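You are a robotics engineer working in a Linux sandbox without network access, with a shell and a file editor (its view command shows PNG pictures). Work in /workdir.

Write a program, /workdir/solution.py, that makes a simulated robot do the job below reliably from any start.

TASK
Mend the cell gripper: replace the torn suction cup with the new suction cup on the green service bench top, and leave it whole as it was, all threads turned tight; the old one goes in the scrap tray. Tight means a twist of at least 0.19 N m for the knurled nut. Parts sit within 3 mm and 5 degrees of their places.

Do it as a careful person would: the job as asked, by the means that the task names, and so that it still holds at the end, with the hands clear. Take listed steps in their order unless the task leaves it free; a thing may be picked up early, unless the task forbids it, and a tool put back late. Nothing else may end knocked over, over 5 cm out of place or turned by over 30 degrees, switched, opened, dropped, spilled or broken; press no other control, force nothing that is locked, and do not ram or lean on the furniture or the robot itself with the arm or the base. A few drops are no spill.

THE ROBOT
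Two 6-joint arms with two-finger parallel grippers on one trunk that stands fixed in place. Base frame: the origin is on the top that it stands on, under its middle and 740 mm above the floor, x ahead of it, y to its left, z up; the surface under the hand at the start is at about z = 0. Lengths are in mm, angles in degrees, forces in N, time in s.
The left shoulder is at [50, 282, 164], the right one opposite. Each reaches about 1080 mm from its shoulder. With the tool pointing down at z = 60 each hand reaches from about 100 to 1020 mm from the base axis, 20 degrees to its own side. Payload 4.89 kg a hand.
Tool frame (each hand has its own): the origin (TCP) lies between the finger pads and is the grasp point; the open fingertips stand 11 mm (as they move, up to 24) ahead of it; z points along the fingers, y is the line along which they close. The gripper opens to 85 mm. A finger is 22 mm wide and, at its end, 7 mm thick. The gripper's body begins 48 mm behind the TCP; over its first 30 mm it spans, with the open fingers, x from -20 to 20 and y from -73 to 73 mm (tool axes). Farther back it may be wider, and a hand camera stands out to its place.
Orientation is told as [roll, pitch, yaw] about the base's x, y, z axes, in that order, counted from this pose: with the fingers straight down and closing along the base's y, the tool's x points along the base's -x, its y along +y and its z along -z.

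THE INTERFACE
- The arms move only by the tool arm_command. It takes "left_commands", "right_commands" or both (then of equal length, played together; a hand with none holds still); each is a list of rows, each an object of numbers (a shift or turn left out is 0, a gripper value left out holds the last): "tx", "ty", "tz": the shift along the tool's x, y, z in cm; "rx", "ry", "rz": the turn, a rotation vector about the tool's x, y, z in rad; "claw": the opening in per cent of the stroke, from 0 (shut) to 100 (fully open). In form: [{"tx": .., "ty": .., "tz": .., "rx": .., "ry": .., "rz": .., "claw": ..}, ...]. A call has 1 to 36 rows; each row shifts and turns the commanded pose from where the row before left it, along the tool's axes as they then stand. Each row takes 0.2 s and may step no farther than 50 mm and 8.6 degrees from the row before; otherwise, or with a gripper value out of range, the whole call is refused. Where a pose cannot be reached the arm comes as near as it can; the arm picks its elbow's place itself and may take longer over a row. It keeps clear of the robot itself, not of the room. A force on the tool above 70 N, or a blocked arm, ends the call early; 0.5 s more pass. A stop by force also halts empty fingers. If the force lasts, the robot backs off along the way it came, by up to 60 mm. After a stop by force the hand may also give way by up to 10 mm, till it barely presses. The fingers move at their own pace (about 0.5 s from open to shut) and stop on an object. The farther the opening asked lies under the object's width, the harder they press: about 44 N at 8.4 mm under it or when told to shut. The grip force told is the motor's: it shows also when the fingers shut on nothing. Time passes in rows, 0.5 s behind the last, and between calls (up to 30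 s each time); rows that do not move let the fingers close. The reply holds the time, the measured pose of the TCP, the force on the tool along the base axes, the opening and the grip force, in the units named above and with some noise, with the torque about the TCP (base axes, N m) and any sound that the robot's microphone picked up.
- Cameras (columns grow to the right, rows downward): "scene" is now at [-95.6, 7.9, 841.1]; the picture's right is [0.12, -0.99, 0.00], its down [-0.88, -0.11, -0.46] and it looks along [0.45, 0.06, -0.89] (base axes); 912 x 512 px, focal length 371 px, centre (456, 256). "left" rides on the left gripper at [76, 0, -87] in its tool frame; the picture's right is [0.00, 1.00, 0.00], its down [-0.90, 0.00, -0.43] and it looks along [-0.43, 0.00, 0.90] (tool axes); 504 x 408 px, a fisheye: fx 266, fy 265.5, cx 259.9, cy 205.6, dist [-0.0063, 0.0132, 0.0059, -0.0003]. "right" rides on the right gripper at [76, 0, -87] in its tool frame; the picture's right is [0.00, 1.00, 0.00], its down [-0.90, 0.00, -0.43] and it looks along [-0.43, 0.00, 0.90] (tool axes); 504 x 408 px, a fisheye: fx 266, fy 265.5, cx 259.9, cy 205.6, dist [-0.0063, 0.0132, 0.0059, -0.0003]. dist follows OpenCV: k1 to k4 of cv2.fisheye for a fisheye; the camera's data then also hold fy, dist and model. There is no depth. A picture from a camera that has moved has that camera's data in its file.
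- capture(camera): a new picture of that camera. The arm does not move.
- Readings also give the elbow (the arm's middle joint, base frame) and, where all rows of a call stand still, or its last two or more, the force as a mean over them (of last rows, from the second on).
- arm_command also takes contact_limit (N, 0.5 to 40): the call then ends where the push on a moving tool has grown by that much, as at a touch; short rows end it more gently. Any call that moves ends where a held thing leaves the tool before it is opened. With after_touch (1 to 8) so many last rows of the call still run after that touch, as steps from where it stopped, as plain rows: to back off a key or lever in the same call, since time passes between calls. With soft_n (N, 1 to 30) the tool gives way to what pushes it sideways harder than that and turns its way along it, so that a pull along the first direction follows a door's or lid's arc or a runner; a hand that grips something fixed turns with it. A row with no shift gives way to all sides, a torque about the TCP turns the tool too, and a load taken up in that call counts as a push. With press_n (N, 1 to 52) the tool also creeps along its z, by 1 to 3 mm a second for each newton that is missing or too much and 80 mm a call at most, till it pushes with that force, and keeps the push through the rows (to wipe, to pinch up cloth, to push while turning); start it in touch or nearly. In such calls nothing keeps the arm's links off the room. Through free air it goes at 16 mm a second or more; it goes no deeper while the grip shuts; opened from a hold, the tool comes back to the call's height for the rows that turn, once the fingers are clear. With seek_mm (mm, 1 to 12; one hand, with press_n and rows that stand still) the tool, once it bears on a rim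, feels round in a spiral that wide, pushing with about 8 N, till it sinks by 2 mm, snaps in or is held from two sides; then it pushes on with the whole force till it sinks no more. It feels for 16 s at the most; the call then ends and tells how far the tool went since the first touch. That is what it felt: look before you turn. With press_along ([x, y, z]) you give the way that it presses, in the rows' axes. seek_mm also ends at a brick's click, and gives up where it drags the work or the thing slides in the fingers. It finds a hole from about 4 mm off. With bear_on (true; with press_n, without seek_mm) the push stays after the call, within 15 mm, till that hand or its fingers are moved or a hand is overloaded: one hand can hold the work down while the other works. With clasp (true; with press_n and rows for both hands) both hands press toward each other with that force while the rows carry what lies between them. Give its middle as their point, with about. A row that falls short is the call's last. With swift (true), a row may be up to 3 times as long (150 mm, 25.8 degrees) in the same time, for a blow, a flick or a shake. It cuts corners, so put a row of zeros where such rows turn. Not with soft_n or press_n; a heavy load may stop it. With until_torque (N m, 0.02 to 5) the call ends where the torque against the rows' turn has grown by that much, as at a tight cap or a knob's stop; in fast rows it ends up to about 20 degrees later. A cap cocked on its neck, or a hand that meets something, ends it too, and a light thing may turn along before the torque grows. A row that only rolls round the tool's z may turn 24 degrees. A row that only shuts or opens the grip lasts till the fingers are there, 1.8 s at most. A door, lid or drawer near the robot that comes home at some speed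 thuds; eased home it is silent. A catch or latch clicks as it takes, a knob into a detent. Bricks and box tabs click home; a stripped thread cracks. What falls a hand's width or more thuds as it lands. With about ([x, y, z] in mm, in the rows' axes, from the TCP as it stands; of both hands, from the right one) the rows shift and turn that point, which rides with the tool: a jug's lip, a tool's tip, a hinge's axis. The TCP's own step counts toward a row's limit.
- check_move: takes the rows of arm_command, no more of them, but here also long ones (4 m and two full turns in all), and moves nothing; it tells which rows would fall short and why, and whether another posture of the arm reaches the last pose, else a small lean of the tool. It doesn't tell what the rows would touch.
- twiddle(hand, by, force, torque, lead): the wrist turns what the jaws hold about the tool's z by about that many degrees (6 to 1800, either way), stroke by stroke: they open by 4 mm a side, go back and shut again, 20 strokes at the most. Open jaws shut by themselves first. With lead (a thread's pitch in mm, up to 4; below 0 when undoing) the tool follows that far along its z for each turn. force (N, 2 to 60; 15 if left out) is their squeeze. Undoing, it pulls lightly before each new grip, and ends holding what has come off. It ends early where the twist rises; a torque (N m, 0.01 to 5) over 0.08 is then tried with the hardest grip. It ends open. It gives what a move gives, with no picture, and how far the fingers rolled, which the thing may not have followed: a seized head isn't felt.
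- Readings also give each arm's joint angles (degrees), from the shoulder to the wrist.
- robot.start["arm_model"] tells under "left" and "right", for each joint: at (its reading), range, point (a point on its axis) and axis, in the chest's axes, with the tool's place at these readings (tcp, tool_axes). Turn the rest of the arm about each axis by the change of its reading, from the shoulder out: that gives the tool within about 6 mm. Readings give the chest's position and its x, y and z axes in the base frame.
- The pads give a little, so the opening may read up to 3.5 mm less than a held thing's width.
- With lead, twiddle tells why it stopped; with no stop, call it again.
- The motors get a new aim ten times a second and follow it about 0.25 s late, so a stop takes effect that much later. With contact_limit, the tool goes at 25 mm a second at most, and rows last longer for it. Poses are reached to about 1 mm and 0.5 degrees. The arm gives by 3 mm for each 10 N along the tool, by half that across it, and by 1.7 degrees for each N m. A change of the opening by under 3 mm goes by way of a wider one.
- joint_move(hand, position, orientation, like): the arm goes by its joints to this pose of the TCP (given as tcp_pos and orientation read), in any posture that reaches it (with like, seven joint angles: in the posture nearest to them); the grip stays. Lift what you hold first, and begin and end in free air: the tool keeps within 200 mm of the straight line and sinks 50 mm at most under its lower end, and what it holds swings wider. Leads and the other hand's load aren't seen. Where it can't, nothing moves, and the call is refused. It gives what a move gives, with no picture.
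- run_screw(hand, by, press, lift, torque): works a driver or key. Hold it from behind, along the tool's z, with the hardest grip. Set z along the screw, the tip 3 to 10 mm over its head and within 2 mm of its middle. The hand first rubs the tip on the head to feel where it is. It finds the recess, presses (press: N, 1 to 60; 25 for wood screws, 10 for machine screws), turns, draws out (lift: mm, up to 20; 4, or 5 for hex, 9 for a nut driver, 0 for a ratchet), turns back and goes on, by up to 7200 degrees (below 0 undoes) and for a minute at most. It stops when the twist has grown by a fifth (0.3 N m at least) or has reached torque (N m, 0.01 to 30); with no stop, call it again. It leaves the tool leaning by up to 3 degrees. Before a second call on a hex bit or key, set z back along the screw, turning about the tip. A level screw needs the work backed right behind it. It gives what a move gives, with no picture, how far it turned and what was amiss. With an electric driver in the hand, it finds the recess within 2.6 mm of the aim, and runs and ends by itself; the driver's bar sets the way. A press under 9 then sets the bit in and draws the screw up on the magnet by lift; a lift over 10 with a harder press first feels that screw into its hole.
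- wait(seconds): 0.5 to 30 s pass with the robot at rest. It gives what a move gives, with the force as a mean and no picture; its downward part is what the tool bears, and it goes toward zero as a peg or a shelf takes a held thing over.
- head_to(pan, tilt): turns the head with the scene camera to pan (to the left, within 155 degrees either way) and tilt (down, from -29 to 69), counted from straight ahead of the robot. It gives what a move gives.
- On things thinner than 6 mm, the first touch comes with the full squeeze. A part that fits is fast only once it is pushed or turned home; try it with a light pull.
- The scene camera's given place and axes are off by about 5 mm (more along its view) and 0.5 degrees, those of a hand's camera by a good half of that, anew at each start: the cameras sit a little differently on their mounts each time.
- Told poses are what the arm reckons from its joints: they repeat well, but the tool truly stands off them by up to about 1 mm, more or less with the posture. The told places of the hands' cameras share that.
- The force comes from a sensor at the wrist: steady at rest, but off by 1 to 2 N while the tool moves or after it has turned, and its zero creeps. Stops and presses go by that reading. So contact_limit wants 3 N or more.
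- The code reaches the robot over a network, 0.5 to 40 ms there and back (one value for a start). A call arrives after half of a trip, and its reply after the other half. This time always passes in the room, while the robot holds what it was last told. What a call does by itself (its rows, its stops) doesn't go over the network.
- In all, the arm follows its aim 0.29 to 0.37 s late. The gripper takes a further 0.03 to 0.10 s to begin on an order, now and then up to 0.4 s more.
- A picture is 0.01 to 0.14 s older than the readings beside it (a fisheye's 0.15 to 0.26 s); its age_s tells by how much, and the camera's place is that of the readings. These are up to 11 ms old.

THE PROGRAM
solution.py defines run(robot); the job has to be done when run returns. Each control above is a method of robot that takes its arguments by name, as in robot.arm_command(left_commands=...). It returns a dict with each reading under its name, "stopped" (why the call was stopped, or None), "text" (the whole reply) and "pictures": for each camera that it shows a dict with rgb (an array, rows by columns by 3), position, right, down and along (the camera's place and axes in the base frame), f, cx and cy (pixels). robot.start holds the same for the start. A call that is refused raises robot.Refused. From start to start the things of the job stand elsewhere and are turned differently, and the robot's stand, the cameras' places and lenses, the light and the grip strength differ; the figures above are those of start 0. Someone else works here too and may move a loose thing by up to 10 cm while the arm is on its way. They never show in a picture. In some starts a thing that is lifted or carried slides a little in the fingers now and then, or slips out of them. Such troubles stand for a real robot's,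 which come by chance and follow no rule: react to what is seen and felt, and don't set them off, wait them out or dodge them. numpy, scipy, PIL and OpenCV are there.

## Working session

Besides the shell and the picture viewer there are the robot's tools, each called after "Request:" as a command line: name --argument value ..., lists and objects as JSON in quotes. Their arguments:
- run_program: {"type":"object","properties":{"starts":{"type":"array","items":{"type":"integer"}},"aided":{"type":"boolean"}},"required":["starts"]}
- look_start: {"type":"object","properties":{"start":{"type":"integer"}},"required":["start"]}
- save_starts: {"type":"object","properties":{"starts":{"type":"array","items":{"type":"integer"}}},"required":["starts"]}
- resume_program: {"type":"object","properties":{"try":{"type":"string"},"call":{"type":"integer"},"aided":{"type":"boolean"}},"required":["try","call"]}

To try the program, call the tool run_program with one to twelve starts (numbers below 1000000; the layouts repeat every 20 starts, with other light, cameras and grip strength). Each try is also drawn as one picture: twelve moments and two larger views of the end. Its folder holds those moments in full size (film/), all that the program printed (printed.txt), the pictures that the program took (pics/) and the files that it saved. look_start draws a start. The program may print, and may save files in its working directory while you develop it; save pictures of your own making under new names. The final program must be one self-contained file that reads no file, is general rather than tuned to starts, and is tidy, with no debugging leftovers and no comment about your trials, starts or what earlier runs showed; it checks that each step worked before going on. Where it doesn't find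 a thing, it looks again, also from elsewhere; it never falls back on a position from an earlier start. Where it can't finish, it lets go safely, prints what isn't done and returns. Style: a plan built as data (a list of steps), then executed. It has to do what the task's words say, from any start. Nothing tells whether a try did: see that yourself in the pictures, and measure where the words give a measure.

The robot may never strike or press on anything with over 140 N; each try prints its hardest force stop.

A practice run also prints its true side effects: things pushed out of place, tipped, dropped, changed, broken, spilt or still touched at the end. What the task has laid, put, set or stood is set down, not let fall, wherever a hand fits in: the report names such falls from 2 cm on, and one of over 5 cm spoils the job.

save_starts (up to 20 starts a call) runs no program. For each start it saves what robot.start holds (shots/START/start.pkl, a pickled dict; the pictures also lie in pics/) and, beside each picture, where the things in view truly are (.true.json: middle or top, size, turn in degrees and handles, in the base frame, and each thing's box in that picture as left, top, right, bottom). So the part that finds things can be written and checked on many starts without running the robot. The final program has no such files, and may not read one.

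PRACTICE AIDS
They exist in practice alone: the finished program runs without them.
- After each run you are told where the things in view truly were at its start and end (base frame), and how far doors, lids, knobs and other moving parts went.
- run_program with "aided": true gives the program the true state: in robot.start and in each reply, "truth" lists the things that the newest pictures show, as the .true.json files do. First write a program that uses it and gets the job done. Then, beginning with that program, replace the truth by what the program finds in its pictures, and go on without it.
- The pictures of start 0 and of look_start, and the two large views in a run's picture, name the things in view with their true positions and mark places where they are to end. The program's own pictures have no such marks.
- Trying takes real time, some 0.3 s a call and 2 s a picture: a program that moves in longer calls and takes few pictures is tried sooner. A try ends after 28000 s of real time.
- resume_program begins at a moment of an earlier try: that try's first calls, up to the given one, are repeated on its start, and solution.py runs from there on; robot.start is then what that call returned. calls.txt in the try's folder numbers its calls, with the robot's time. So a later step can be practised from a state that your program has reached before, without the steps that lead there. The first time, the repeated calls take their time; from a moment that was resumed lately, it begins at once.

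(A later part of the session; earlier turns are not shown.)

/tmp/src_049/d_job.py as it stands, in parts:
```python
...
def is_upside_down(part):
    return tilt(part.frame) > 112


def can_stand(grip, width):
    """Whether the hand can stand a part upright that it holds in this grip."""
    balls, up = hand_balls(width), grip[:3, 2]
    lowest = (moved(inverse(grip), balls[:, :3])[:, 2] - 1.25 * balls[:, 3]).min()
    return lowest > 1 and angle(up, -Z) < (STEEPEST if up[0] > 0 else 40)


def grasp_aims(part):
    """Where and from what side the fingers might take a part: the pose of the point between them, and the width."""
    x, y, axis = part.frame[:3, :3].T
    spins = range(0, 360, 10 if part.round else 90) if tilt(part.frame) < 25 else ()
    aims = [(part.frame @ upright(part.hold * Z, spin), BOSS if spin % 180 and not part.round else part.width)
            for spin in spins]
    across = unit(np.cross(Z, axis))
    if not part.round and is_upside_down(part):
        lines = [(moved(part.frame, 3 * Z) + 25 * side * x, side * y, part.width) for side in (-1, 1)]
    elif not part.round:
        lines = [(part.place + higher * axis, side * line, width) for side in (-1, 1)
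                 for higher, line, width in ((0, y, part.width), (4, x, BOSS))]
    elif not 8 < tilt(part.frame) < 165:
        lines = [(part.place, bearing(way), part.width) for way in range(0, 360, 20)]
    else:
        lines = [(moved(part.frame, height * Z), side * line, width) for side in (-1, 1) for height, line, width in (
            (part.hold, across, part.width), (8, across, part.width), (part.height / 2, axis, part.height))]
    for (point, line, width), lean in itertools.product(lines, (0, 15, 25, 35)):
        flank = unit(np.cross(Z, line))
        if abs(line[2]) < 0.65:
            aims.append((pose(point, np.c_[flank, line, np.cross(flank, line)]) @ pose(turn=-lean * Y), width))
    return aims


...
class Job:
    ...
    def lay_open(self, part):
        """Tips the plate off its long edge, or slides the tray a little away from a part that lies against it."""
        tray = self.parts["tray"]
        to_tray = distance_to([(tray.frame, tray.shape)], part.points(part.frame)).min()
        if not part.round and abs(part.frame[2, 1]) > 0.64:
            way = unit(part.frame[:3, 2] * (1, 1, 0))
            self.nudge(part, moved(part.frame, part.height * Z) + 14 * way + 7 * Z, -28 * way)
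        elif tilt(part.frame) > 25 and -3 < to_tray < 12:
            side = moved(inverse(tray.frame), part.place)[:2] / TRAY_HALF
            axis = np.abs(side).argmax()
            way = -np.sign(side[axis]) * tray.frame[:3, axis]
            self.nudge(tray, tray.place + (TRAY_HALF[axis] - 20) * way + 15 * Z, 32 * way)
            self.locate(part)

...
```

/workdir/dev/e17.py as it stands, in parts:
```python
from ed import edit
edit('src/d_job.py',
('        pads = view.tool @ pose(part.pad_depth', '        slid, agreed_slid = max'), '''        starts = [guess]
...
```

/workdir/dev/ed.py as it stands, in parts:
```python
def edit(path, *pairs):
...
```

```bash
cd /workdir && cat src/b_parts.py; cat dev/lg.sh; W=220 dev/lg.sh 049_start710 440 600 | head -80
```

```text
def sightings(views, colour, area):
    """Places where both views see a patch of this colour and of about this area."""
    eyes = [view.camera[:3, 3] for view in views]
    first, second = (view.blobs(colour) for view in views)
    for ray_a, size_a in first:
        for ray_b, size_b in second:
            far_a, far_b = np.linalg.lstsq(np.c_[ray_a, -ray_b], eyes[1] - eyes[0], rcond=None)[0]
            a, b = eyes[0] + far_a * ray_a, eyes[1] + far_b * ray_b
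            sizes = np.array([size_a * far_a ** 2, size_b * far_b ** 2]) / area
            if (np.linalg.norm(a - b) < 3 + area ** 0.5 / 10 and -40 < a[2] < 150
                    and sizes.min() > 0.3 and sizes.max() < 2.2):
                yield (a + b) / 2


# ---------------------------------------------------------------- the cell gripper and its parts
# The cell gripper's frame: origin on the bench under the stud, x along the row of cups, air tubes toward -y.

SOCKETS = (-58.6, -38.2, 38.2, 58.6)
CUP_SEAT, PLATE_SEAT, NUT_SEAT = 64.0, 88.0, 108.0
PLATE_END, BOSS, STUD_TOP = 75.0, 28.0, 124.0
THREAD_PITCH, THREAD_TURNS = 1.0, 6.0
TIGHT, TIGHT_AIM = 0.19, 0.3
TRAY_HALF, TRAY_FLOOR, TRAY_RIM = np.array([65.0, 50.0]), 4.0, 35.0


def cup_shape(colour, x=0.0, z=0.0):
    return [Rod("brass", 5.9, (z + 0.3, z + 19), x), Rod("brass", 9.1, (z + 19, z + 24), x),
            Rod("brass", 5.9, (z + 24, z + 35.6), x), Rod(colour, 6.45, (z + 35.6, z + 52), x)]


def plate_shape(z=0.0):
    return [Box("red", (-PLATE_END, PLATE_END), (-16, 16), (z, z + 6.2)),
            Box("red", (-BOSS / 2, BOSS / 2), (-16, 16), (z + 6, z + 19.7))]


def nut_shape(z=0.0):
    """Only the two faces of the nut's rim count as steel: its side mirrors whatever is around."""
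    return [Rod("plain", 7, (z, z + 5)), Rod("steel", 12.5, (z + 5, z + 5.2)), Rod("plain", 13, (z + 6, z + 14)),
            Rod("steel", 12.5, (z + 14.8, z + 15)), Rod("plain", 3, (z + 14, z + 15.1))]


def cell_gripper_shape(torn_socket=None):
    cups = [cup_shape("plain" if x == torn_socket else "blue", x, CUP_SEAT)[-1] for x in SOCKETS]
    holes = [Rod("plain", 7.5, (PLATE_SEAT, PLATE_SEAT + 6.3), x) for x in SOCKETS]
    return plate_shape(PLATE_SEAT) + nut_shape(NUT_SEAT) + cups + holes


BLOCK = Box("plain", (-75, 75), (-20, 20), (46, 82))
TUBES = [Box("plain", (-62, 62), (-57, -20), (15, 63)), Box("plain", (-58, 58), (-65, -57), (20, 60)),
         Box("plain", (-53, 53), (-72, -65), (20, 57)), Box("plain", (-46, 46), (-81, -72), (25, 52))]
BODY = [Box("plain", (-70, 70), (-50, 50), (0, 8)), Rod("plain", 32, (0, 50)), BLOCK, Rod("plain", 3, (82, STUD_TOP))]
TRAY_SHAPE = [Box("orange", (-63.7, 63.7), (-48.7, 48.7), (0, TRAY_RIM))]
TRAY_WALLS = [Box("plain", xs, ys, (0, TRAY_RIM)) for xs, ys in (
    ((-65, -61), (-50, 50)), ((61, 65), (-50, 50)), ((-65, 65), (-50, -46)), ((-65, 65), (46, 50)))]


@dataclass(eq=False)
class Part:
    name: str
    shape: list
    patches: dict             # by which it is found: for each colour, the height over its foot and the area
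    rests: tuple              # turns about its x in which it may lie
    round: bool = True
    width: float = 0.0        # between the fingers
    hold: float = 0.0         # the height at which it is gripped
    past: float = 7.0         # how far the fingertips go past that
    entry: float = 0.0        # how far it is guided on the way to its seat
    within: float = 1.0       # how many pixels its outline may be off the shape's
    seat: np.ndarray = None
    frame: np.ndarray = None  # where it was last seen or left
    seated: bool = False
    missed: bool = False      # whether the last glance failed to show it

    @property
    def place(self):
        return moved(self.frame, self.hold * Z)

    @property
    def height(self):
        return self.points(pose())[:, 2].max()

    @property
    def pad_depth(self):
        """How far ahead of the TCP the fingers bear on it."""
        return fingertip(self.width) - self.past

    def points(self, frame):
        return moved(frame, np.vstack([solid.edges(np.zeros(3))[0][::3] for solid in self.shape]))

    def grounded(self, frame):
        """The pose with this attitude in which the part rests on z = 0, over the origin."""
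        points = self.points(frame)
        return pose(-np.append(points[:, :2].mean(0), points[:, 2].min())) @ frame

    def attitudes(self, rest):
        yaws = [0] if self.round and rest % 180 == 0 else range(0, 360 if rest % 180 else 180, 10)
        return [pose(turn=yaw * Z) @ pose(turn=rest * X) for yaw in yaws]


def make_parts():
    cup = dict(rests=(0, 50, 90), width=13, hold=44, past=15, entry=19)
    parts = [
        Part("nut", nut_shape(), {"steel": (15, 480)}, (0, 40, 90, 180), width=26, hold=10, entry=11),
        Part("plate", plate_shape(), {"red": (8, 4200)}, (0, 90, 180), round=False, width=32, hold=13, entry=37),
        Part("torn cup", cup_shape("brown"), {"brown": (44, 220), "brass": (19, 330)}, within=1.8, **cup),
        Part("new cup", cup_shape("blue"), {"blue": (45, 190)}, **cup),
        Part("tray", TRAY_SHAPE, {"orange": (28, 13500)}, (0,), round=False, within=2.5),
    ]
    return {part.name: part for part in parts}
#!/bin/bash
# lg.sh run t0 t1 [grep]
awk -v a=$2 -v b=$3 '$1>=a && $1<=b' /workdir/runs/$1/log.txt | grep -E "${4:-.}" | grep -v -E "^ *[0-9.]+ +(wait|> height|< check_grip|< look_pair)" | sed -E "s/ +/ /g; s/, /,/g; s/'contact_limit'/cl/; s/; the commanded pose.*//; s/\(left hand\)//; s/arm_ l/a/; s/the force on the tool changed by as much as was asked/touch/" | cut -c1-${W:-190}
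 446.0 a 9 {cl: 10} [600.1,175.3,114.4] [-0.1,70.0,-90.7] [-0.1,0.4,-0.5] [-0.11,0.0,-0.01] 31.9 38.4 
 447.9 a 5 {cl: 6.0} [600.0,175.4,103.3] [-0.3,70.1,-90.4] [-0.2,0.2,1.2] [0.06,0.03,-0.03] 31.9 38.7 ["stopped in row 5 : touch
 449.6 a 5 {cl: 25} [601.0,157.3,97.4] [-0.6,70.5,-90.8] [-0.3,-0.9,9.7] [0.39,0.06,0.04] 31.9 38.8 
 451.5 a 6 {cl: 25} [600.4,141.1,84.4] [-0.5,70.1,-91.2] [-0.5,-1.8,6.4] [0.38,0.02,0.01] 31.9 38.1 
 453.2 a 5 {cl: 25} [600.6,127.5,71.0] [-0.2,70.1,-90.4] [0.7,-0.1,3.1] [0.36,-0.04,-0.04] 31.9 38.9 
 454.9 a 5 {cl: 25} [599.7,115.1,58.5] [0.2,70.6,-90.3] [0.9,1.6,6.6] [0.79,-0.06,-0.07] 31.9 38.1 
 456.8 a 6 {cl: 25} [599.7,104.9,40.2] [-0.4,70.0,-91.0] [0.2,-1.6,7.1] [0.82,-0.16,-0.07] 31.9 38.5 
 458.5 a 5 {cl: 25} [599.2,101.7,19.7] [-0.3,69.0,-90.4] [0.2,-0.8,1.0] [0.25,-0.02,0.02] 31.9 25.4 
 458.5 > release . plate <[600. 140. 0.] tilt 0.0 yaw 89.6>
 459.6 a 1 [598.7,101.8,19.1] [-0.4,68.5,-90.5] [0.1,0.0,-0.2] [0.04,0.01,0.02] 43.7 0.1 
 461.5 a 4 {cl: 15} [598.7,101.8,49.0] [-0.3,68.4,-90.5] [0.0,0.4,-0.3] [0.02,0.01,-0.01] 43.7 0.1 
 461.5 > pick . plate
 461.5 > locate . plate
 461.5 > look_pair . [600. 140. 13.] 160 .
 463.0 a 4 [599.5,101.6,190.4] [-0.3,68.3,-90.5] [0.1,0.0,-0.6] [0.08,0.0,0.01] 43.7 0.1 
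 464.1 a 1 [599.5,101.6,190.4] [-0.4,68.4,-90.5] [0.1,-0.1,-0.6] [0.08,-0.01,0.02] 85.3 0.1 
 466.9 a 10 [599.4,101.3,190.4] [0.2,0.2,-46.1] [-0.2,1.9,-1.2] [-0.3,-0.04,0.04] 85.3 0.0 
 468.8 a 6 [599.4,101.2,190.3] [-0.1,0.0,-169.7] [0.0,-2.2,0.7] [0.35,-0.03,0.07] 85.3 0.0 
 469.9 a 2 [541.4,165.1,190.5] [0.0,0.0,-165.1] [-0.4,-2.2,0.6] [0.35,-0.07,0.06] 85.3 0.0 
 470.8 a 1 [540.5,166.4,159.8] [-0.3,-0.1,-165.1] [-0.2,-2.3,0.5] [0.38,-0.06,0.08] 85.3 0.0 
 471.9 PIC v038 suct [418,-17,90] t0 y1.0; reta [619,148,16] t90 y-96.0; knur [287,21,8] t0 y19.0; torn [459,-113,30] t0 y-101.0; scra [458,-101,18] t0 y-179.0
 473.0 a 2 [563.3,88.3,159.9] [0.0,-0.3,-164.6] [-0.7,-2.4,0.5] [0.36,-0.12,0.07] 85.3 0.1 
 474.0 PIC v039 suct [418,-17,90] t0 y1.0; reta [619,148,16] t90 y-96.0; knur [287,21,8] t0 y19.0; torn [459,-113,30] t0 y-101.0; scra [458,-101,18] t0 y-179.0
 474.0 > spot . plate [2]
 474.0 fit 2 (6,6,8,12,12,8) (<[597.9 139. 17.9] tilt 8.2 yaw 83.8>,0.252)
 474.0 fit 2 (6,6,8,12,12,8) (<[417.8 20.3 88. ] tilt 0.0 yaw 89.6>,0)
 474.0 fit 2 (6,6,8,12,12,8) (<[607.8 149.7 2.4] tilt 30.6 yaw 94.2>,0.103)
 474.0 fit 2 (6,6,8,12,12,8) (<[610.7 145.8 6.6] tilt 11.4 yaw 72.5>,0.13)
 474.0 fit 2 (6,6,8,12,12,8) (<[608.6 148.1 15.9] tilt 91.0 yaw 83.6>,0.69)
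 474.0 fit 2 (6,6,8,12,12,8) (<[607.1 148.1 16.5] tilt 96.9 yaw 83.4>,0.69)
 474.0 fit 2 (6,6,8,12,12,8) (<[610. 148.6 16. ] tilt 166.6 yaw 96.3>,0.12)
 474.0 fit 2 (6,6,8,12,12,8) (<[611.4 147.8 24.7] tilt 173.8 yaw 71.8>,0.106)
 474.0 < spot <[608.6 148.1 16.4] tilt 91.0 yaw 83.6>
 474.0 < locate [2]
 474.0 > nudge . plate [642.1 144.3 23.1] [-27.8 3.1 0. ]
 476.6 a 1 [563.3,88.3,159.7] [0.2,-0.2,-164.6] [-0.7,-2.3,0.3] [0.36,-0.12,0.08] 0.0 31.0 
 477.5 a 1 [563.3,88.4,190.7] [0.2,-0.2,-164.6] [-0.6,-2.2,0.0] [0.35,-0.11,0.07] 0.0 32.0 
 478.8 a 3 [563.3,88.4,190.7] [0.2,-0.2,-103.7] [-0.6,-0.6,-0.4] [0.1,-0.1,0.07] 0.0 31.3 
 480.1 a 3 [641.4,144.1,189.5] [-0.3,0.0,-96.3] [-0.8,-0.5,-0.2] [0.09,-0.11,0.06] 0.0 31.2 
 481.0 a 1 [642.6,144.8,164.2] [0.2,0.0,-96.3] [-0.2,-0.6,-0.3] [0.1,-0.04,0.06] 0.0 31.5 
 486.4 a 6 {cl: 10} [641.9,144.6,47.4] [0.2,0.0,-96.3] [0.1,0.1,0.2] [-0.01,0.01,0.01] 0.0 31.3 
 489.9 a 14 {cl: 6.0} [614.3,147.3,47.5] [-0.1,-0.1,-96.3] [0.3,0.4,-0.2] [-0.05,0.03,0.0] 0.0 31.4 
 491.1 a 2 {cl: 6.0} [619.0,146.8,47.1] [-0.2,-0.1,-96.3] [-0.4,0.0,-0.3] [0.0,-0.06,0.01] 0.0 31.3 
 491.1 > locate . plate
 491.1 > look_pair . [621.5 146.6 16.2] 160 .
 492.6 a 4 [619.1,146.9,190.2] [-0.1,-0.1,-96.3] [-0.4,-0.4,-0.7] [0.06,-0.03,0.01] 0.0 31.5 
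 494.1 a 1 [619.2,146.9,190.6] [-0.1,-0.1,-96.5] [-0.2,-0.4,-0.5] [0.05,-0.02,0.0] 85.3 0.0 
 495.1 a 1 [604.2,148.0,190.1] [-0.1,-0.1,-96.5] [0.2,-0.3,-0.3] [0.04,0.05,-0.01] 85.3 0.1 
 496.6 a 4 [604.0,147.9,190.0] [-0.1,-0.2,-166.5] [0.1,-1.9,0.8] [0.31,-0.01,0.01] 85.3 0.1 
 497.7 a 2 [562.8,171.7,190.1] [0.1,0.0,-164.9] [-0.1,-2.0,0.7] [0.31,-0.03,0.01] 85.3 0.0 
 498.6 a 1 [562.9,172.4,160.3] [0.0,-0.2,-164.9] [-0.2,-1.6,1.0] [0.26,-0.02,0.01] 85.3 0.1 
 499.6 PIC v040 suct [418,-17,90] t0 y1.0; reta [593,151,16] t90 y-97.0; knur [287,21,8] t0 y19.0; torn [459,-113,30] t0 y-101.0; scra [458,-101,18] t0 y-179.0
 500.8 a 2 [583.3,95.6,159.7] [-0.3,0.3,-164.9] [-0.1,-1.5,0.3] [0.25,-0.01,0.0] 85.3 0.0 
 501.8 PIC v041 suct [418,-17,90] t0 y1.0; reta [593,151,16] t90 y-97.0; knur [287,21,8] t0 y19.0; torn [459,-113,30] t0 y-101.0; scra [458,-101,18] t0 y-179.0
 501.8 > spot . plate [2]
 501.8 fit 2 (6,6,8,12,12,8) (<[608.6 148.1 16.4] tilt 91.0 yaw 83.6>,0)
 501.8 fit 2 (6,6,8,12,12,8) (<[417.8 20.3 88. ] tilt 0.0 yaw 89.6>,0)
 501.8 fit 2 (6,6,8,12,12,8) (<[585. 158.3 -0.3] tilt 44.6 yaw 95.1>,0.168)
 501.8 fit 2 (6,6,8,12,12,8) (<[579.9 143.4 -1.8] tilt 31.1 yaw 69.5>,0.111)
 501.8 fit 2 (6,6,8,12,12,8) (<[577.8 151.6 17.4] tilt 108.7 yaw 82.7>,0.738)
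 501.8 fit 2 (6,6,8,12,12,8) (<[577.9 151.8 17.2] tilt 108.5 yaw 82.6>,0.719)
 501.8 fit 2 (6,6,8,12,12,8) (<[585.5 152.1 24.6] tilt 167.9 yaw 94.9>,0.153)
 501.8 fit 2 (6,6,8,12,12,8) (<[584.2 152.2 24.5] tilt 170.5 yaw 73.1>,0.108)
 501.8 < spot <[577.8 151.6 17.4] tilt 108.7 yaw 82.7>
 501.8 < locate [2]
 504.1 a 1 [583.2,95.6,159.6] [-0.1,0.3,-164.9] [-0.3,-1.6,0.2] [0.26,-0.04,0.02] 40.3 0.1 
 505.1 a 1 [583.5,95.5,190.2] [-0.1,0.3,-164.9] [-0.8,-2.2,0.5] [0.34,-0.12,0.01] 40.3 0.1 
 507.1 a 7 [583.4,95.6,190.1] [0.2,0.1,-12.6] [-0.1,4.3,-1.8] [-0.7,0.03,-0.03] 40.3 0.1 
 508.3 a 2 [593.8,149.0,190.3] [1.0,-0.3,-7.3] [0.0,4.0,-2.4] [-0.64,0.03,-0.03] 40.3 0.1 
 509.2 a 1 [594.0,148.9,164.0] [1.0,0.2,-7.3] [0.2,4.2,-1.7] [-0.69,0.07,-0.02] 40.3 0.1 
 513.8 a 5 {cl: 10} [593.8,149.6,64.6] [1.1,-0.2,-7.3] [-0.1,0.4,-0.4] [-0.04,-0.01,-0.01] 40.3 0.1 
 514.9 PIC v042 suct [418,-17,90] t0 y1.0; reta [593,151,16] t90 y-97.0; knur [287,21,8] t0 y19.0; torn [459,-113,30] t0 y-101.0; scra [458,-101,18] t0 y-179.0
 514.9 fit 1 (2,2,0,0,0,1) (<[578.9 151. 17.4] tilt 108.7 yaw 83.5>,0.318)
 516.4 a 7 {cl: 6.0} [594.3,149.9,54.6] [1.0,-0.1,-7.3] [0.7,-0.3,1.4] [0.05,0.02,0.01] 40.3 0.1 ["stopped in row 5 : touch
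 516.4 !! pick Setback('the fingers met something on the way to the plate')
 516.4 !! seat Setback('the fingers met something on the way to the plate')
 516.4 SAVED 357 seat plate
 516.4 > seat . plate
 516.4 > pick . plate
 516.4 > locate . plate
```

```bash
cd /workdir && W=220 dev/lg.sh 049_start716 380 510 | head -80; grep SAVED runs/049_start716/log.txt runs/049_start710/log.txt; cat dev/hook.py
```

```text
 380.1 a 1 [576.8,-4.1,29.7] [-0.1,0.0,-90.1] [-0.9,0.3,3.7] [0.26,0.06,0.05] 32.0 44.6 
 381.3 a 3 {cl: 15} [576.7,-3.4,36.8] [0.0,0.0,-90.1] [0.4,-0.1,-1.4] [0.02,0.04,-0.01] 32.0 44.3 
 381.3 > draw_out . plate
 381.3 GRIP <[ 0.7 0. 29.6] tilt 179.9 yaw 0.0>
 381.3 > carry . plate (<[417.6 -78.1 88. ] tilt 0.0 yaw 89.9>,<[417.6 -78.1 88. ] tilt 0.0 yaw -90.1>) (0,20)
 381.3 !! DROP plate [576.4,-3.3,133.4]
 387.7 a 1 [576.4,-3.3,133.4] [0.0,0.0,-90.1] [0.7,-0.1,0.1] [0.02,0.08,-0.01] 0.0 25.0 
 387.7 !! carry Setback('the plate slipped out of the fingers')
 387.7 !! seat Setback('the plate slipped out of the fingers')
 387.7 SAVED 273 seat plate
 387.7 > seat . plate
 387.7 > pick . plate
 387.7 > locate . plate
 387.7 > look_pair . [576.4 -3.3 13. ] 160 .
 388.7 a 2 [576.5,-3.5,189.8] [0.0,0.0,-90.1] [0.3,0.1,-0.5] [-0.01,0.05,-0.01] 0.0 24.8 
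 390.2 a 1 [576.5,-3.6,189.6] [0.0,0.0,-90.1] [0.1,0.3,-0.1] [-0.04,0.01,-0.02] 85.1 0.0 
 391.3 a 2 [536.4,-53.1,190.6] [0.1,0.1,-90.0] [0.2,-0.1,0.4] [0.0,0.02,0.0] 85.1 0.0 
 392.1 a 1 [537.2,-53.3,159.9] [0.0,0.0,-90.1] [0.2,-0.1,0.3] [0.02,0.02,-0.01] 85.1 0.1 
 393.1 PIC v031 suct [418,-117,90] t0 y110.0; reta [546,-3,16] t90 y-91.0; knur [286,-76,8] t0 y-52.0; torn [418,-270,30] t0 y-100.0; scra [419,-269,18] t0 y-90.0
 394.2 a 2 [616.3,-53.2,159.1] [-0.2,0.1,-90.1] [0.1,-0.1,0.3] [0.0,0.01,0.0] 85.1 0.1 
 395.2 PIC v032 suct [418,-117,90] t0 y110.0; reta [546,-3,16] t90 y-91.0; knur [286,-76,8] t0 y-52.0; torn [418,-270,30] t0 y-100.0; scra [419,-269,18] t0 y-90.0
 395.2 > spot . plate [2]
 395.2 fit 2 (6,6,8,12,12,8) (<[567.8 1.9 0.7] tilt 3.5 yaw 88.6>,0.136)
 395.2 fit 2 (6,6,8,12,12,8) (<[417.6 -78.1 88. ] tilt 0.0 yaw 89.9>,0)
 395.2 fit 2 (6,6,8,12,12,8) (<[551. -0.1 9.9] tilt 1.2 yaw 101.4>,0.0957)
 395.2 fit 2 (6,6,8,12,12,8) (<[552.4 -1.9 12.1] tilt 10.6 yaw 75.7>,0.133)
 395.2 fit 2 (6,6,8,12,12,8) (<[556.1 -2.8 16.3] tilt 89.6 yaw -91.4>,0.603)
 395.2 fit 2 (6,6,8,12,12,8) (<[556.1 -2.9 16.3] tilt 89.7 yaw -91.4>,0.608)
 395.2 fit 2 (6,6,8,12,12,8) (<[552.1 -3.1 28.3] tilt 175.8 yaw 99.9>,0.118)
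 395.2 fit 2 (6,6,8,12,12,8) (<[551.8 -2.6 26.6] tilt 178.7 yaw 76.4>,0.0944)
 395.2 < spot <[556.1 -2.9 17.1] tilt 89.7 yaw 88.6>
 395.2 < locate [2]
 395.2 > nudge . plate [522.4 -2. 24.2] [28. -0.7 -0. ]
 397.4 a 1 [616.0,-53.3,159.1] [0.0,0.0,-90.1] [0.1,0.1,0.0] [-0.02,0.0,-0.01] 0.0 36.9 
 398.2 a 1 [615.9,-53.3,190.9] [0.0,0.0,-90.1] [0.5,0.4,-0.2] [-0.07,0.06,-0.01] 0.0 36.3 
 399.5 a 3 [521.7,-2.2,189.5] [0.2,-0.2,-91.2] [0.2,0.1,0.1] [-0.01,0.02,-0.01] 0.0 36.2 
 400.3 a 1 [522.9,-1.8,164.0] [-0.4,0.2,-91.7] [0.2,0.1,0.3] [-0.02,0.02,0.0] 0.0 36.5 
 405.6 a 6 {cl: 10} [523.0,-2.6,49.2] [-0.1,0.0,-91.3] [-0.2,0.0,-0.1] [0.0,-0.04,0.0] 0.0 36.2 
 409.0 a 14 {cl: 6.0} [550.4,-3.0,48.8] [-0.1,0.0,-91.3] [-0.3,0.0,0.1] [-0.01,0.0,0.01] 0.0 36.6 
 410.1 a 2 {cl: 6.0} [545.4,-3.3,48.6] [-0.1,0.0,-91.3] [0.6,0.1,-0.3] [0.0,0.08,-0.02] 0.0 35.9 
 410.1 > locate . plate
 410.1 > look_pair . [543.1 -2.5 17.2] 160 .
 411.5 a 4 [544.0,-2.7,190.1] [0.3,-0.2,-91.3] [0.2,-0.4,-0.3] [0.06,0.04,-0.01] 0.0 36.5 
 413.3 a 1 [544.0,-2.8,189.9] [0.3,-0.2,-91.3] [0.4,-0.4,-0.1] [0.05,0.05,-0.01] 85.1 0.1 
 414.4 a 2 [503.3,-53.1,190.3] [-0.2,0.1,-90.1] [0.1,0.0,-0.2] [0.01,0.02,0.0] 85.1 0.1 
 415.2 a 1 [503.6,-51.7,160.3] [0.0,-0.1,-90.2] [0.1,0.2,0.1] [-0.05,0.02,0.0] 85.1 0.2 
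 416.2 PIC v033 suct [418,-117,90] t0 y110.0; reta [572,-4,16] t90 y-91.0; knur [286,-76,8] t0 y-52.0; torn [418,-270,30] t0 y-100.0; scra [419,-269,18] t0 y-90.0
 417.3 a 2 [583.4,-52.1,160.0] [-0.1,-0.1,-89.7] [0.5,0.1,0.3] [-0.02,0.06,-0.01] 85.1 0.0 
 418.4 PIC v034 suct [418,-117,90] t0 y110.0; reta [572,-4,16] t90 y-91.0; knur [286,-76,8] t0 y-52.0; torn [418,-270,30] t0 y-100.0; scra [419,-269,18] t0 y-90.0
 418.4 > spot . plate [2]
 418.4 fit 2 (6,6,8,12,12,8) (<[556.1 -2.9 17.1] tilt 89.7 yaw 88.6>,0)
 418.4 fit 2 (6,6,8,12,12,8) (<[417.6 -78.1 88. ] tilt 0.0 yaw 89.9>,0)
 418.4 fit 2 (6,6,8,12,12,8) (<[580. -0.1 3.4] tilt 16.4 yaw 100.7>,0.127)
 418.4 fit 2 (6,6,8,12,12,8) (<[580.7 5.7 2.1] tilt 15.5 yaw 77.8>,0.115)
 418.4 fit 2 (6,6,8,12,12,8) (<[586.5 -4. 18.9] tilt 109.6 yaw -91.6>,0.588)
 418.4 fit 2 (6,6,8,12,12,8) (<[586.5 -4. 18.9] tilt 109.5 yaw -91.6>,0.533)
 418.4 fit 2 (6,6,8,12,12,8) (<[576.4 -3.5 18.4] tilt 165.4 yaw 99.5>,0.12)
 418.4 fit 2 (6,6,8,12,12,8) (<[578.8 4. 15.1] tilt 172.1 yaw 77.9>,0.071)
 418.4 > look_pair . [543.1 -2.5 17.2] 160 .
 420.1 a 1 [582.9,-52.3,190.2] [0.1,-0.1,-89.7] [0.1,-0.2,0.3] [0.03,0.01,-0.01] 85.1 0.0 
 421.4 a 3 [582.9,-52.4,190.1] [0.1,-0.2,-28.7] [1.5,0.0,-0.4] [0.05,0.24,0.0] 85.1 0.0 
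 422.2 a 1 [566.5,-62.1,189.8] [0.1,0.3,-30.4] [1.9,-0.2,-0.2] [0.09,0.31,-0.01] 85.1 0.0 
 423.0 a 1 [566.0,-62.8,159.6] [0.1,-0.1,-30.4] [1.8,0.2,-0.1] [0.03,0.29,0.03] 85.1 0.0 
 424.1 PIC v035 suct [418,-117,90] t0 y110.0; reta [572,-4,16] t90 y-91.0; knur [286,-76,8] t0 y-52.0; torn [418,-270,30] t0 y-100.0; scra [419,-269,18] t0 y-90.0
 425.1 a 2 [606.4,7.3,159.6] [-0.2,0.2,-29.9] [1.9,-0.1,0.4] [0.08,0.29,0.0] 85.1 0.1 
 426.1 PIC v036 suct [418,-117,90] t0 y110.0; reta [572,-4,16] t90 y-91.0; knur [286,-76,8] t0 y-52.0; torn [418,-270,30] t0 y-100.0; scra [419,-269,18] t0 y-90.0
 426.1 > spot . plate [2]
 426.1 fit 2 (6,6,8,12,12,8) (<[556.1 -2.9 17.1] tilt 89.7 yaw 88.6>,0)
 426.1 fit 2 (6,6,8,12,12,8) (<[417.6 -79.5 90.3] tilt 5.5 yaw 90.0>,0.0132)
 426.1 fit 2 (6,6,8,12,12,8) (<[583.4 -10.5 -0.1] tilt 13.0 yaw 99.9>,0.12)
 426.1 fit 2 (6,6,8,12,12,8) (<[583.1 3.3 -1.5] tilt 16.0 yaw 75.5>,0.108)
 426.1 fit 2 (6,6,8,12,12,8) (<[584.1 -3.3 18.1] tilt 102.2 yaw -91.6>,0.69)
 426.1 fit 2 (6,6,8,12,12,8) (<[585. -2.9 19.2] tilt 106.5 yaw -91.1>,0.725)
 426.1 fit 2 (6,6,8,12,12,8) (<[579.2 -3.8 26.1] tilt 171.8 yaw 78.5>,0.167)
 426.1 fit 2 (6,6,8,12,12,8) (<[578.5 -3.1 28. ] tilt 169.2 yaw 100.1>,0.113)
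 426.1 < spot <[585. -2.9 21.1] tilt 106.5 yaw 88.9>
 426.1 < locate [2]
 428.4 a 1 [606.3,7.1,159.5] [-0.2,0.2,-29.9] [1.8,0.0,-0.1] [0.05,0.29,0.0] 40.5 0.0 
 429.2 a 1 [605.9,7.4,190.4] [-0.2,0.1,-29.9] [1.8,0.3,-0.3] [0.02,0.29,0.0] 40.5 0.1 
 430.7 a 4 [569.1,-3.2,189.7] [1.1,0.0,-1.0] [2.3,0.2,-0.3] [0.07,0.4,0.01] 40.5 0.0 
runs/049_start716/log.txt:   0.0  SAVED 0 clear_idle_hand
runs/049_start716/log.txt:   2.3  SAVED 1 find_cell_gripper
runs/049_start716/log.txt:   5.0  SAVED 4 measure_cell_gripper
runs/049_start716/log.txt:  26.4  SAVED 28 map_bench
runs/049_start716/log.txt:  35.9  SAVED 37 unscrew nut
runs/049_start716/log.txt: 129.3  SAVED 83 set_aside nut
runs/049_start716/log.txt: 135.2  SAVED 88 set_aside nut
runs/049_start716/log.txt: 183.2  SAVED 126 set_aside plate
runs/049_start716/log.txt: 218.6  SAVED 146 scrap torn cup
runs/049_start716/log.txt: 268.2  SAVED 183 seat new cup
runs/049_start716/log.txt: 303.5  SAVED 208 seat new cup
runs/049_start716/log.txt: 357.0  SAVED 249 seat plate
runs/049_start716/log.txt: 387.7  SAVED 273 seat plate
runs/049_start716/log.txt: 438.6  SAVED 315 seat plate
runs/049_start716/log.txt: 503.6  SAVED 370 seat plate
runs/049_start716/log.txt: 557.5  SAVED 414 seat plate
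runs/049_start716/log.txt: 612.4  SAVED 453 seat plate
runs/049_start716/log.txt: 665.5  SAVED 493 seat plate
runs/049_start716/log.txt: 720.6  SAVED 535 seat plate
runs/049_start716/log.txt: 733.4  SAVED 547 seat plate
runs/049_start716/log.txt: 740.4  SAVED 555 seat plate
runs/049_start716/log.txt: 747.2  SAVED 563 withdraw
runs/049_start710/log.txt:   0.0  SAVED 0 clear_idle_hand
runs/049_start710/log.txt:   1.7  SAVED 1 find_cell_gripper
runs/049_start710/log.txt:   4.9  SAVED 4 measure_cell_gripper
runs/049_start710/log.txt:  27.5  SAVED 28 map_bench
runs/049_start710/log.txt:  55.5  SAVED 51 unscrew nut
runs/049_start710/log.txt: 150.0  SAVED 98 set_aside nut
runs/049_start710/log.txt: 156.1  SAVED 103 set_aside nut
runs/049_start710/log.txt: 213.9  SAVED 148 set_aside plate
runs/049_start710/log.txt: 236.9  SAVED 164 set_aside plate
runs/049_start710/log.txt: 254.4  SAVED 181 scrap torn cup
runs/049_start710/log.txt: 305.3  SAVED 218 seat new cup
runs/049_start710/log.txt: 340.6  SAVED 243 seat new cup
runs/049_start710/log.txt: 396.4  SAVED 282 seat plate
runs/049_start710/log.txt: 516.4  SAVED 357 seat plate
runs/049_start710/log.txt: 586.6  SAVED 412 seat plate
runs/049_start710/log.txt: 646.4  SAVED 458 seat plate
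runs/049_start710/log.txt: 703.9  SAVED 502 seat plate
runs/049_start710/log.txt: 759.6  SAVED 545 seat plate
runs/049_start710/log.txt: 818.5  SAVED 589 seat plate
runs/049_start710/log.txt: 871.9  SAVED 632 seat plate
runs/049_start710/log.txt: 924.8  SAVED 676 seat plate
runs/049_start710/log.txt: 979.7  SAVED 721 seat plate
runs/049_start710/log.txt:1034.3  SAVED 765 withdraw


# ======================= DEV HOOK (not part of the final program)
import pickle, functools, traceback, time as _time
np.set_printoptions(suppress=True, precision=1, linewidth=250)
_L = open('log.txt', 'w'); _S = dict(n=0, job=None, depth=0, t=0, truth=None)
def log(*a): print('%6.1f' % _S['t'], ' ' * _S['depth'], *a, file=_L, flush=True)
def _fmt(x):
    if isinstance(x, Part): return x.name
    if isinstance(x, np.ndarray) and x.shape == (4, 4): return '<%s tilt %.1f yaw %.1f>' % (x[:3, 3], tilt(x), heading(x[:3, 0]))
    if isinstance(x, (tuple, list)): return '(' + ','.join(map(_fmt, x)) + ')' if len(x) < 7 and not any(isinstance(y, (Box, Rod, View, dict)) for y in x) else '[%d]' % len(x)
    if isinstance(x, (float, np.floating)): return '%.3g' % x
    return str(x)[:30] if not isinstance(x, (Job, View)) and np.size(x) < 4 else '.'
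def _wrap(f):
    @functools.wraps(f)
    def g(*a, **k):
        log('>', f.__name__, *map(_fmt, a)); _S['depth'] += 1
        try: r = f(*a, **k)
        except Exception as e: log('!!', f.__name__, repr(e)); raise
        finally: _S['depth'] -= 1
        if r is not None: log('<', f.__name__, _fmt(r))
        if f.__name__ in ('pick', 'check_grip'): log('  GRIP', _fmt(_S['job'].grip))
        return r
    return g
for _n in 'look_pair spot locate pick check_grip carry lower height_over release stand_aside swing_down nudge draw_out tightening_stroke'.split():
    if hasattr(Job, _n): setattr(Job, _n, _wrap(getattr(Job, _n)))
def _saving(f, n):
    @functools.wraps(f)
    def g(j, *a):
        rs = j.robot; j.robot = j.hand.robot = j.idle_hand.robot = None
        import copy, io
        class P(pickle.Pickler):
            def reducer_override(s, o):
                return (eval, ('__import__("builtins")._G[%r]' % o.__name__,)) if isinstance(o, type) and o in (Job, Hand, Part, Box, Rod, View, Bench) else NotImplemented
        if n > 3: j.survey = []
        if n > 3: P(open('job%d.pkl' % _S['calls'], 'wb')).dump((n, j))
        j.robot = j.hand.robot = j.idle_hand.robot = rs; log('SAVED', _S['calls'], f.__name__, *a)
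        return f(j, *a)
    return g
import builtins; builtins._G = globals(); _S['calls'] = 0
PLAN = [(t, _saving(_wrap(f), n), *a) for n, (t, f, *a) in enumerate(PLAN)]
_fit = fit
def fit(shape, guess, views, slack, *a, **k):
    r = _fit(shape, guess, views, slack, *a, **k); log('fit', len(views), _fmt(slack), _fmt(r)); return r
OLD_EDGE = 25
_init = Job.__init__
def _i(s, r):
    _S['job'] = s
    if 'RESUMES' not in globals(): return _init(s, r)
    RESUME = RESUMES[min(RESUMES, key=lambda t: abs(t - r.start['time']))]
    import base64, zlib
    n, j = pickle.loads(zlib.decompress(base64.b64decode(RESUME[1]))); s.__dict__ = j.__dict__; _S['calls'] = RESUME[0]; del PLAN[:n]
    s.robot = s.hand.robot = s.idle_hand.robot = r
    s.hand.reply = s.idle_hand.reply = r.wait(seconds=0.5)
    if 'patch' in globals(): patch(s)
    s.hand.blocked = []; s.idle_hand.blocked = []; s.hand.link_length = 100.
    s.hand.clearings = np.vstack([GRID[s.room(GRID + FAR * Z) > TURNING_ROOM], s.frame[:3, 3]])
    if not hasattr(s, 'standable'): s.standable = True; s.bench.to_edge = s.bench.to_edge - OLD_EDGE
    for name, new in make_parts().items():
        for k, v in new.__dict__.items():
            if k not in ('seat', 'frame', 'seated'): setattr(s.parts[name], k, v)
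Job.__init__ = _i
class _Count:
    def __init__(s, r): s.r = r; s.start = r.start
    def __getattr__(s, name): _S['calls'] += 1; return getattr(s.r, name)
class _Robot:
    def __init__(s, r): s.r = r; s.start = r.start; s.Refused = r.Refused
    def __getattr__(s, name):
        def call(**k):
            if 'inject' in globals(): inject(_Count(s.r), name, k)
            _S['calls'] += 1
            l = getattr(s.r, name)(**k); _S['t'] = l.get('time', _S['t']); j = _S['job']
            if name == 'capture':
                h = j.hand if k['camera'] != 'right' else j.idle_hand; p = dict(l['pictures'][k['camera']]); _S['n'] += 1; _S['truth'] = l.get('truth')
                p.update(tcp=h.tool[:3, 3], rpy=h.reading('orientation'), gap=h.gap, truth=l.get('truth'), mount=h.mount, frame=j.frame, grip=j.grip)
                pickle.dump(p, open('v%03d.pkl' % _S['n'], 'wb'))
                T = [o for o in l.get('truth') or [] if 'centre' in o and o['name'][:4] in ('suct','torn','reta','knur','scra') and not (o['name'] == 'suction cup' and j.frame is not None and any(np.linalg.norm(moved(j.frame, (x, 0, 90)) - o['centre']) < 4 for x in j.sound_cups))]
                log('PIC v%03d' % _S['n'], '; '.join('%s %s t%s y%s' % (o['name'][:4], [int(c) for c in o['centre']], o['tilt'], o['yaw']) for o in T))
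            else:
                sd = 'right' if 'right_commands' in k or k.get('hand') == 'right' else 'left'
                extra = [x for x in l['text'].split('\n') if not x.startswith(('time', 'left_', 'right_', 'chest', 'head', 'right joints', 'left joints', 'stops so'))]
                log(' ', name[:4], sd[0], len(k.get(sd + '_commands', [])), {a: b for a, b in k.items() if 'comm' not in a} or '', *[l.get(sd + '_' + q) for q in ('tcp_pos', 'orientation', 'force', 'ft_torque', 'finger_gap', 'gripper_force')], extra or '')
            return l
        return call
_run = run
def run(robot):
    t = _time.process_time()
    try: _run(_Robot(robot))
    except Exception: log(traceback.format_exc()); print(traceback.format_exc()[-600:])
    log('END cpu', _time.process_time() - t)
```

```bash
cd /workdir && cat dev/ed.py dev/rs.sh && python3 - <<'E'
import sys; sys.path.insert(0,'dev')
from ed import edit
edit('src/d_job.py',
'''def can_stand(grip, width):''',
'''def is_on_edge(part):
    return not part.round and abs(part.frame[2, 1]) > 0.64


def can_stand(grip, width):''',
'''    if not part.round and is_upside_down(part):
        lines = [(moved''',
'''    if is_on_edge(part):
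        lines = []
    elif not part.round and is_upside_down(part):
        lines = [(moved''',
'''        if not part.round and abs(part.frame[2, 1]) > 0.64:
''',
'''        if is_on_edge(part):
''',
'''+ 14 * way + 7 * Z, -28 * way)''', '''+ 14 * way + 2 * Z, 19 * Z - 28 * way)''')
E
dev/rs.sh 049_start710:357 049_start716:273
```

```text
def edit(path, *pairs):
    s = open('/workdir/' + path).read()
    for a, b in zip(pairs[::2], pairs[1::2]):
        if isinstance(a, tuple):
            i = s.index(a[0]); j = s.index(a[1], i) if a[1] else len(s); s = s[:i] + b + s[j:]
        else:
            assert s.count(a) == 1, (s.count(a), a)
            s = s.replace(a, b)
    open('/workdir/' + path, 'w').write(s)
#!/bin/bash
# rs.sh run:call[:jobrun:jobcall] ...  : build for resume_program ; extra dev files in $EXTRA
cd /workdir; python3 - "$@" > /tmp/resume.py <<'PY'
import base64,zlib,sys
R={}
for a in sys.argv[1:]:
    a=a.split(':'); run,call=a[:2]; jr,jc=a[2:] or a
    t=[float(l.split()[1]) for l in open(f'runs/{run}/calls.txt') if l.split()[0]==call][0]
    R[t]=(int(call),base64.b64encode(zlib.compress(open(f'runs/{jr}/job{jc}.pkl','rb').read())))
print('RESUMES = %r' % R)
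PY
dev/mk.sh /tmp/resume.py $EXTRA
1553 solution.py
```

Request:
resume_program --try "049_start710" --call 357 --aided true

```text
start 710: the program ran to its end; ended at 1235 s after 511 calls; force stops 0; side effects: none; picture: runs/050_start710/film.png
truly, at the start (base frame, mm): suction cup middle [418.0, 59.0, 90.0], turned -90.0 degrees; suction cup middle [418.0, 80.0, 90.0], turned -90.0 degrees; suction cup middle [278.0, 103.0, 26.0], turned -21.0 degrees; suction cup middle [418.0, -37.0, 90.0], turned -90.0 degrees; retaining plate middle [418.0, 21.0, 98.0], turned -90.0 degrees; knurled nut middle [418.0, 21.0, 115.0], turned -90.0 degrees; torn suction cup middle [418.0, -17.0, 90.0], turned -90.0 degrees; grip scrap top [458.0, -101.0, 4.0], turned -179.0 degrees; battery cell middle [404.0, 511.0, 37.0], turned 107.0 degrees; battery cell middle [404.0, 543.0, 37.0], turned 40.0 degrees; scrap tray middle [458.0, -101.0, 18.0], turned -179.0 degrees; battery cell middle [340.0, 511.0, 37.0], turned 65.0 degrees; battery cell middle [404.0, 575.0, 37.0], turned -27.0 degrees
truly, at the end (base frame, mm): suction cup middle [418.0, 59.0, 90.0], turned -90.0 degrees; suction cup middle [418.0, 79.0, 90.0], turned -90.0 degrees; suction cup middle [418.0, -17.0, 90.0], turned 1.0 degrees; suction cup middle [418.0, -37.0, 90.0], turned -90.0 degrees; retaining plate middle [418.0, 21.0, 98.0], turned -90.0 degrees; knurled nut middle [418.0, 21.0, 115.0], turned -53.0 degrees; torn suction cup middle [459.0, -113.0, 30.0], turned -101.0 degrees; grip scrap top [458.0, -101.0, 4.0], turned -179.0 degrees; scrap tray middle [458.0, -101.0, 18.0], turned -179.0 degrees
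put the retaining plate back: the hand met something on its way down
put the retaining plate back: the hand met something on its way down
put the retaining plate back: the plate slipped out of the fingers
put the retaining plate back: the plate is no longer where it was seen
put the retaining plate back: the plate slipped out of the fingers
The nut is tight at 0.31 N m.
The cell gripper is mended.
```

Request:
resume_program --try "049_start716" --call 273 --aided true

```text
start 716: the program ran to its end; ended at 673 s after 237 calls; force stops 0; side effects: none; picture: runs/051_start716/film.png
truly, at the start (base frame, mm): suction cup middle [418.0, -41.0, 90.0], turned -90.0 degrees; suction cup middle [418.0, -20.0, 90.0], turned -90.0 degrees; suction cup middle [479.0, -10.0, 26.0], turned 81.0 degrees; suction cup middle [418.0, -137.0, 90.0], turned -90.0 degrees; retaining plate middle [418.0, -79.0, 98.0], turned -90.0 degrees; knurled nut middle [418.0, -79.0, 115.0], turned -90.0 degrees; torn suction cup middle [418.0, -117.0, 90.0], turned -90.0 degrees; grip scrap top [418.0, -269.0, 4.0], turned -90.0 degrees; scrap tray middle [418.0, -269.0, 18.0], turned -90.0 degrees
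truly, at the end (base frame, mm): suction cup middle [418.0, -41.0, 90.0], turned -90.0 degrees; suction cup middle [418.0, -21.0, 90.0], turned -90.0 degrees; suction cup middle [418.0, -117.0, 90.0], turned 110.0 degrees; suction cup middle [418.0, -138.0, 90.0], turned -90.0 degrees; retaining plate middle [419.0, -80.0, 98.0], turned -90.0 degrees; knurled nut middle [418.0, -79.0, 115.0], turned -102.0 degrees; torn suction cup middle [418.0, -270.0, 30.0], turned -100.0 degrees; grip scrap top [419.0, -269.0, 4.0], turned -90.0 degrees; scrap tray middle [419.0, -269.0, 18.0], turned -90.0 degrees
The nut is tight at 0.33 N m.
The cell gripper is mended.
```

```bash
cd /workdir && W=200 dev/lg.sh 050_start710 500 1000 'nudge|!!|PIC|swing_down|release|stopped|heard|GRIP' | sed -E 's/suct [^;]*; //; s/; knur.*//' | head -90; echo; W=200 dev/lg.sh 051_start716 380 700 'nudge|!!|PIC|swing_down|release' | sed -E 's/suct [^;]*; //; s/; knur.*//' | head -20
```

```text
 525.0 PIC v001 reta [593,151,16] t90 y-97.0
 527.2 PIC v002 reta [593,151,16] t90 y-97.0
 535.4 PIC v003 reta [593,151,16] t90 y-97.0
 537.6 PIC v004 reta [593,151,16] t90 y-97.0
 544.9 PIC v005 reta [593,151,16] t90 y-97.0
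 547.1 PIC v006 reta [593,151,16] t90 y-97.0
 547.1 > nudge . plate [613.3 146.8 17.8] [-27.8 3.5 19. ]
 558.1 a 7 {cl: 10} [613.9,146.2,49.9] [-0.1,0.1,-97.3] [-0.6,0.0,1.0] [0.07,-0.02,-0.01] 0.0 31.6 ["stopped in row 7 : touch
 558.1 !! nudge Setback('the hand met something on its way down')
 558.1 !! pick Setback('the hand met something on its way down')
 558.1 !! seat Setback('the hand met something on its way down')
 565.7 PIC v007 reta [593,151,16] t90 y-97.0
 567.9 PIC v008 reta [593,151,16] t90 y-97.0
 567.9 > nudge . plate [613.2 146.9 14.6] [-27.8 3.4 19. ]
 581.8 a 7 {cl: 10} [613.2,146.7,49.6] [0.1,0.1,83.2] [-0.4,0.8,0.8] [-0.07,0.01,0.01] 0.0 31.3 ["stopped in row 7 : touch
 581.8 !! nudge Setback('the hand met something on its way down')
 581.8 !! pick Setback('the hand met something on its way down')
 581.8 !! seat Setback('the hand met something on its way down')
 590.8 PIC v009 reta [593,151,16] t90 y-97.0
 593.0 PIC v010 reta [593,151,16] t90 y-97.0
 593.0 > nudge . plate [613.1 147. 17.7] [-27.8 3.5 19. ]
 618.0 PIC v011 reta [568,154,10] t0 y-97.0
 620.1 PIC v012 reta [568,154,10] t0 y-97.0
 633.5 PIC v013 reta [568,154,10] t0 y-97.0
 639.4 GRIP <[-0.3 0. 30.4] tilt 179.9 yaw 90.0>
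 652.6 a 10 {cl: 10} [576.0,163.9,153.8] [0.0,0.1,-0.6] [0.0,0.4,-0.2] [-0.05,0.02,0.02] 0.0 31.0 ['heard: thud','stopped in row 6 : the held thing left the tool
 652.6 !! stand_aside Setback('the plate slipped out of the fingers')
 652.6 !! seat Setback('the plate slipped out of the fingers')
 659.7 PIC v014 reta [576,164,10] t0 y-91.0
 661.8 PIC v015 reta [576,164,10] t0 y-91.0
 675.3 PIC v016 reta [576,164,10] t0 y-91.0
 681.0 GRIP <[ 0.4 0. 30.3] tilt 179.9 yaw 90.0>
 698.9 PIC v017 reta [577,164,35] t0 y-90.0
 698.9 GRIP <[-0. -0.6 30.3] tilt 179.9 yaw 90.4>
 703.5 a 6 {cl: 6.0} [576.2,164.7,30.4] [0.0,-0.1,-0.1] [-1.1,0.0,3.0] [0.23,-0.1,0.06] 27.9 38.4 ["stopped in row 6 : touch
 703.5 > release . plate <[576. 164. 0.] tilt 0.0 yaw 89.6>
 713.7 PIC v018 reta [576,165,10] t0 y-90.0
 715.9 PIC v019 reta [576,165,10] t0 y-90.0
 728.5 PIC v020 reta [641,100,10] t0 y-84.0
 728.5 !! pick Setback('the plate is no longer where it was seen')
 728.5 !! seat Setback('the plate is no longer where it was seen')
 735.5 PIC v021 reta [641,100,10] t0 y-84.0
 737.7 PIC v022 reta [641,100,10] t0 y-84.0
 744.7 PIC v023 reta [641,100,10] t0 y-84.0
 746.9 PIC v024 reta [641,100,10] t0 y-84.0
 760.2 PIC v025 reta [641,100,10] t0 y-84.0
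 765.9 GRIP <[ 0.3 0.1 30.3] tilt 179.7 yaw 90.4>
 784.1 PIC v026 reta [600,92,34] t0 y-90.0
 784.1 GRIP <[ 0.4 0.1 30.3] tilt 179.7 yaw 90.5>
 788.8 a 7 {cl: 6.0} [601.1,91.6,31.9] [-0.2,0.1,0.2] [0.0,-0.4,0.2] [0.1,-0.02,-0.01] 27.9 39.1 ["stopped in row 5 : touch
 788.8 > release . plate <[600. 92. 0.] tilt 0.0 yaw 89.6>
 799.9 PIC v027 reta [601,92,10] t0 y-90.0
 802.1 PIC v028 reta [601,92,10] t0 y-90.0
 814.6 PIC v029 reta [601,92,10] t0 y-90.0
 820.6 GRIP <[ 3.4 0. 29.7] tilt 179.9 yaw -0.1>
 823.6 a 10 [600.1,87.9,231.5] [0.0,0.1,-90.3] [-0.1,-0.2,-0.4] [0.02,-0.02,-0.01] 0.0 31.2 ['stopped in row 10 : the held thing left the tool
 823.6 !! carry Setback('the plate slipped out of the fingers')
 823.6 !! seat Setback('the plate slipped out of the fingers')
 829.7 PIC v030 reta [582,93,16] t90 y-88.0
 831.9 PIC v031 reta [582,93,16] t90 y-88.0
 831.9 > nudge . plate [557.5 92.2 19.4] [28. 0.8 19. ]
 855.3 PIC v032 reta [606,94,10] t0 y-88.0
 857.5 PIC v033 reta [606,94,10] t0 y-88.0
 870.9 PIC v034 reta [606,94,10] t0 y-88.0
 876.8 GRIP <[ 0.2 -0. 29.3] tilt 179.7 yaw 90.3>
 895.2 PIC v035 reta [601,91,35] t0 y-90.0
 895.2 GRIP <[ 0.2 -0.7 29.3] tilt 179.7 yaw 90.3>
 899.8 a 7 {cl: 6.0} [600.6,93.0,29.4] [0.1,0.2,-0.1] [0.1,-0.2,0.0] [-0.1,-0.02,0.01] 27.9 38.9 ["stopped in row 6 : touch
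 899.8 > release . plate <[600. 92. 0.] tilt 0.0 yaw 89.6>
 910.9 PIC v036 reta [601,93,10] t0 y-90.0
 913.0 PIC v037 reta [601,93,10] t0 y-90.0
 926.2 PIC v038 reta [601,93,10] t0 y-90.0
 931.9 GRIP <[-0.5 0. 29.5] tilt 179.8 yaw 90.1>
 950.3 PIC v039 reta [602,92,34] t0 y-90.0
 950.3 GRIP <[-0.1 0.2 29.5] tilt 179.8 yaw 90.5>
 954.9 a 7 {cl: 6.0} [600.4,91.1,30.8] [0.0,0.0,0.2] [-0.1,0.0,0.2] [-0.12,-0.04,0.0] 27.9 39.4 ["stopped in row 5 : touch
 954.9 > release . plate <[600. 92. 0.] tilt 0.0 yaw 89.6>
 965.7 PIC v040 reta [601,91,10] t0 y-90.0
 967.9 PIC v041 reta [601,91,10] t0 y-90.0
 980.4 PIC v042 reta [601,91,10] t0 y-90.0
 986.1 GRIP <[ 3.1 -0.1 29.3] tilt 179.6 yaw 0.3>
 995.5 PIC v043 reta [418,21,157] t0 y-90.0
 995.5 GRIP <[ 3.2 -0.3 29.3] tilt 179.6 yaw 0.4>

 394.3 PIC v001 reta [546,-3,16] t90 y-91.0
 396.4 PIC v002 reta [546,-3,16] t90 y-91.0
 396.4 > nudge . plate [523.4 -2.5 18.1] [28. -0.7 19. ]
 418.1 PIC v003 reta [569,-4,10] t0 y-91.0
 420.2 PIC v004 reta [569,-4,10] t0 y-91.0
 430.9 PIC v005 reta [569,-4,10] t0 y-91.0
 445.0 PIC v006 reta [418,-79,158] t0 y-90.0
 454.3 > release . plate <[417.6 -78.1 88. ] tilt 0.0 yaw 89.9>
 463.6 PIC v007 reta [418,-80,98] t0 y-90.0
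 465.7 PIC v008 reta [418,-80,98] t0 y-90.0
 469.1 PIC v009 reta [418,-80,98] t0 y-90.0
 471.2 PIC v010 reta [418,-80,98] t0 y-90.0
 484.0 PIC v011 reta [418,-80,98] t0 y-90.0
 496.0 PIC v012 reta [418,-80,98] t0 y-90.0
 501.7 > release . nut <[417.6 -78.1 114. ] tilt 0.0 yaw 10.4>
 510.5 PIC v013 reta [418,-80,98] t0 y-90.0
 512.6 PIC v014 reta [418,-80,98] t0 y-90.0
 668.2 PIC v015 reta [419,-80,98] t0 y-90.0
 670.2 PIC v016 reta [419,-80,98] t0 y-90.0
```

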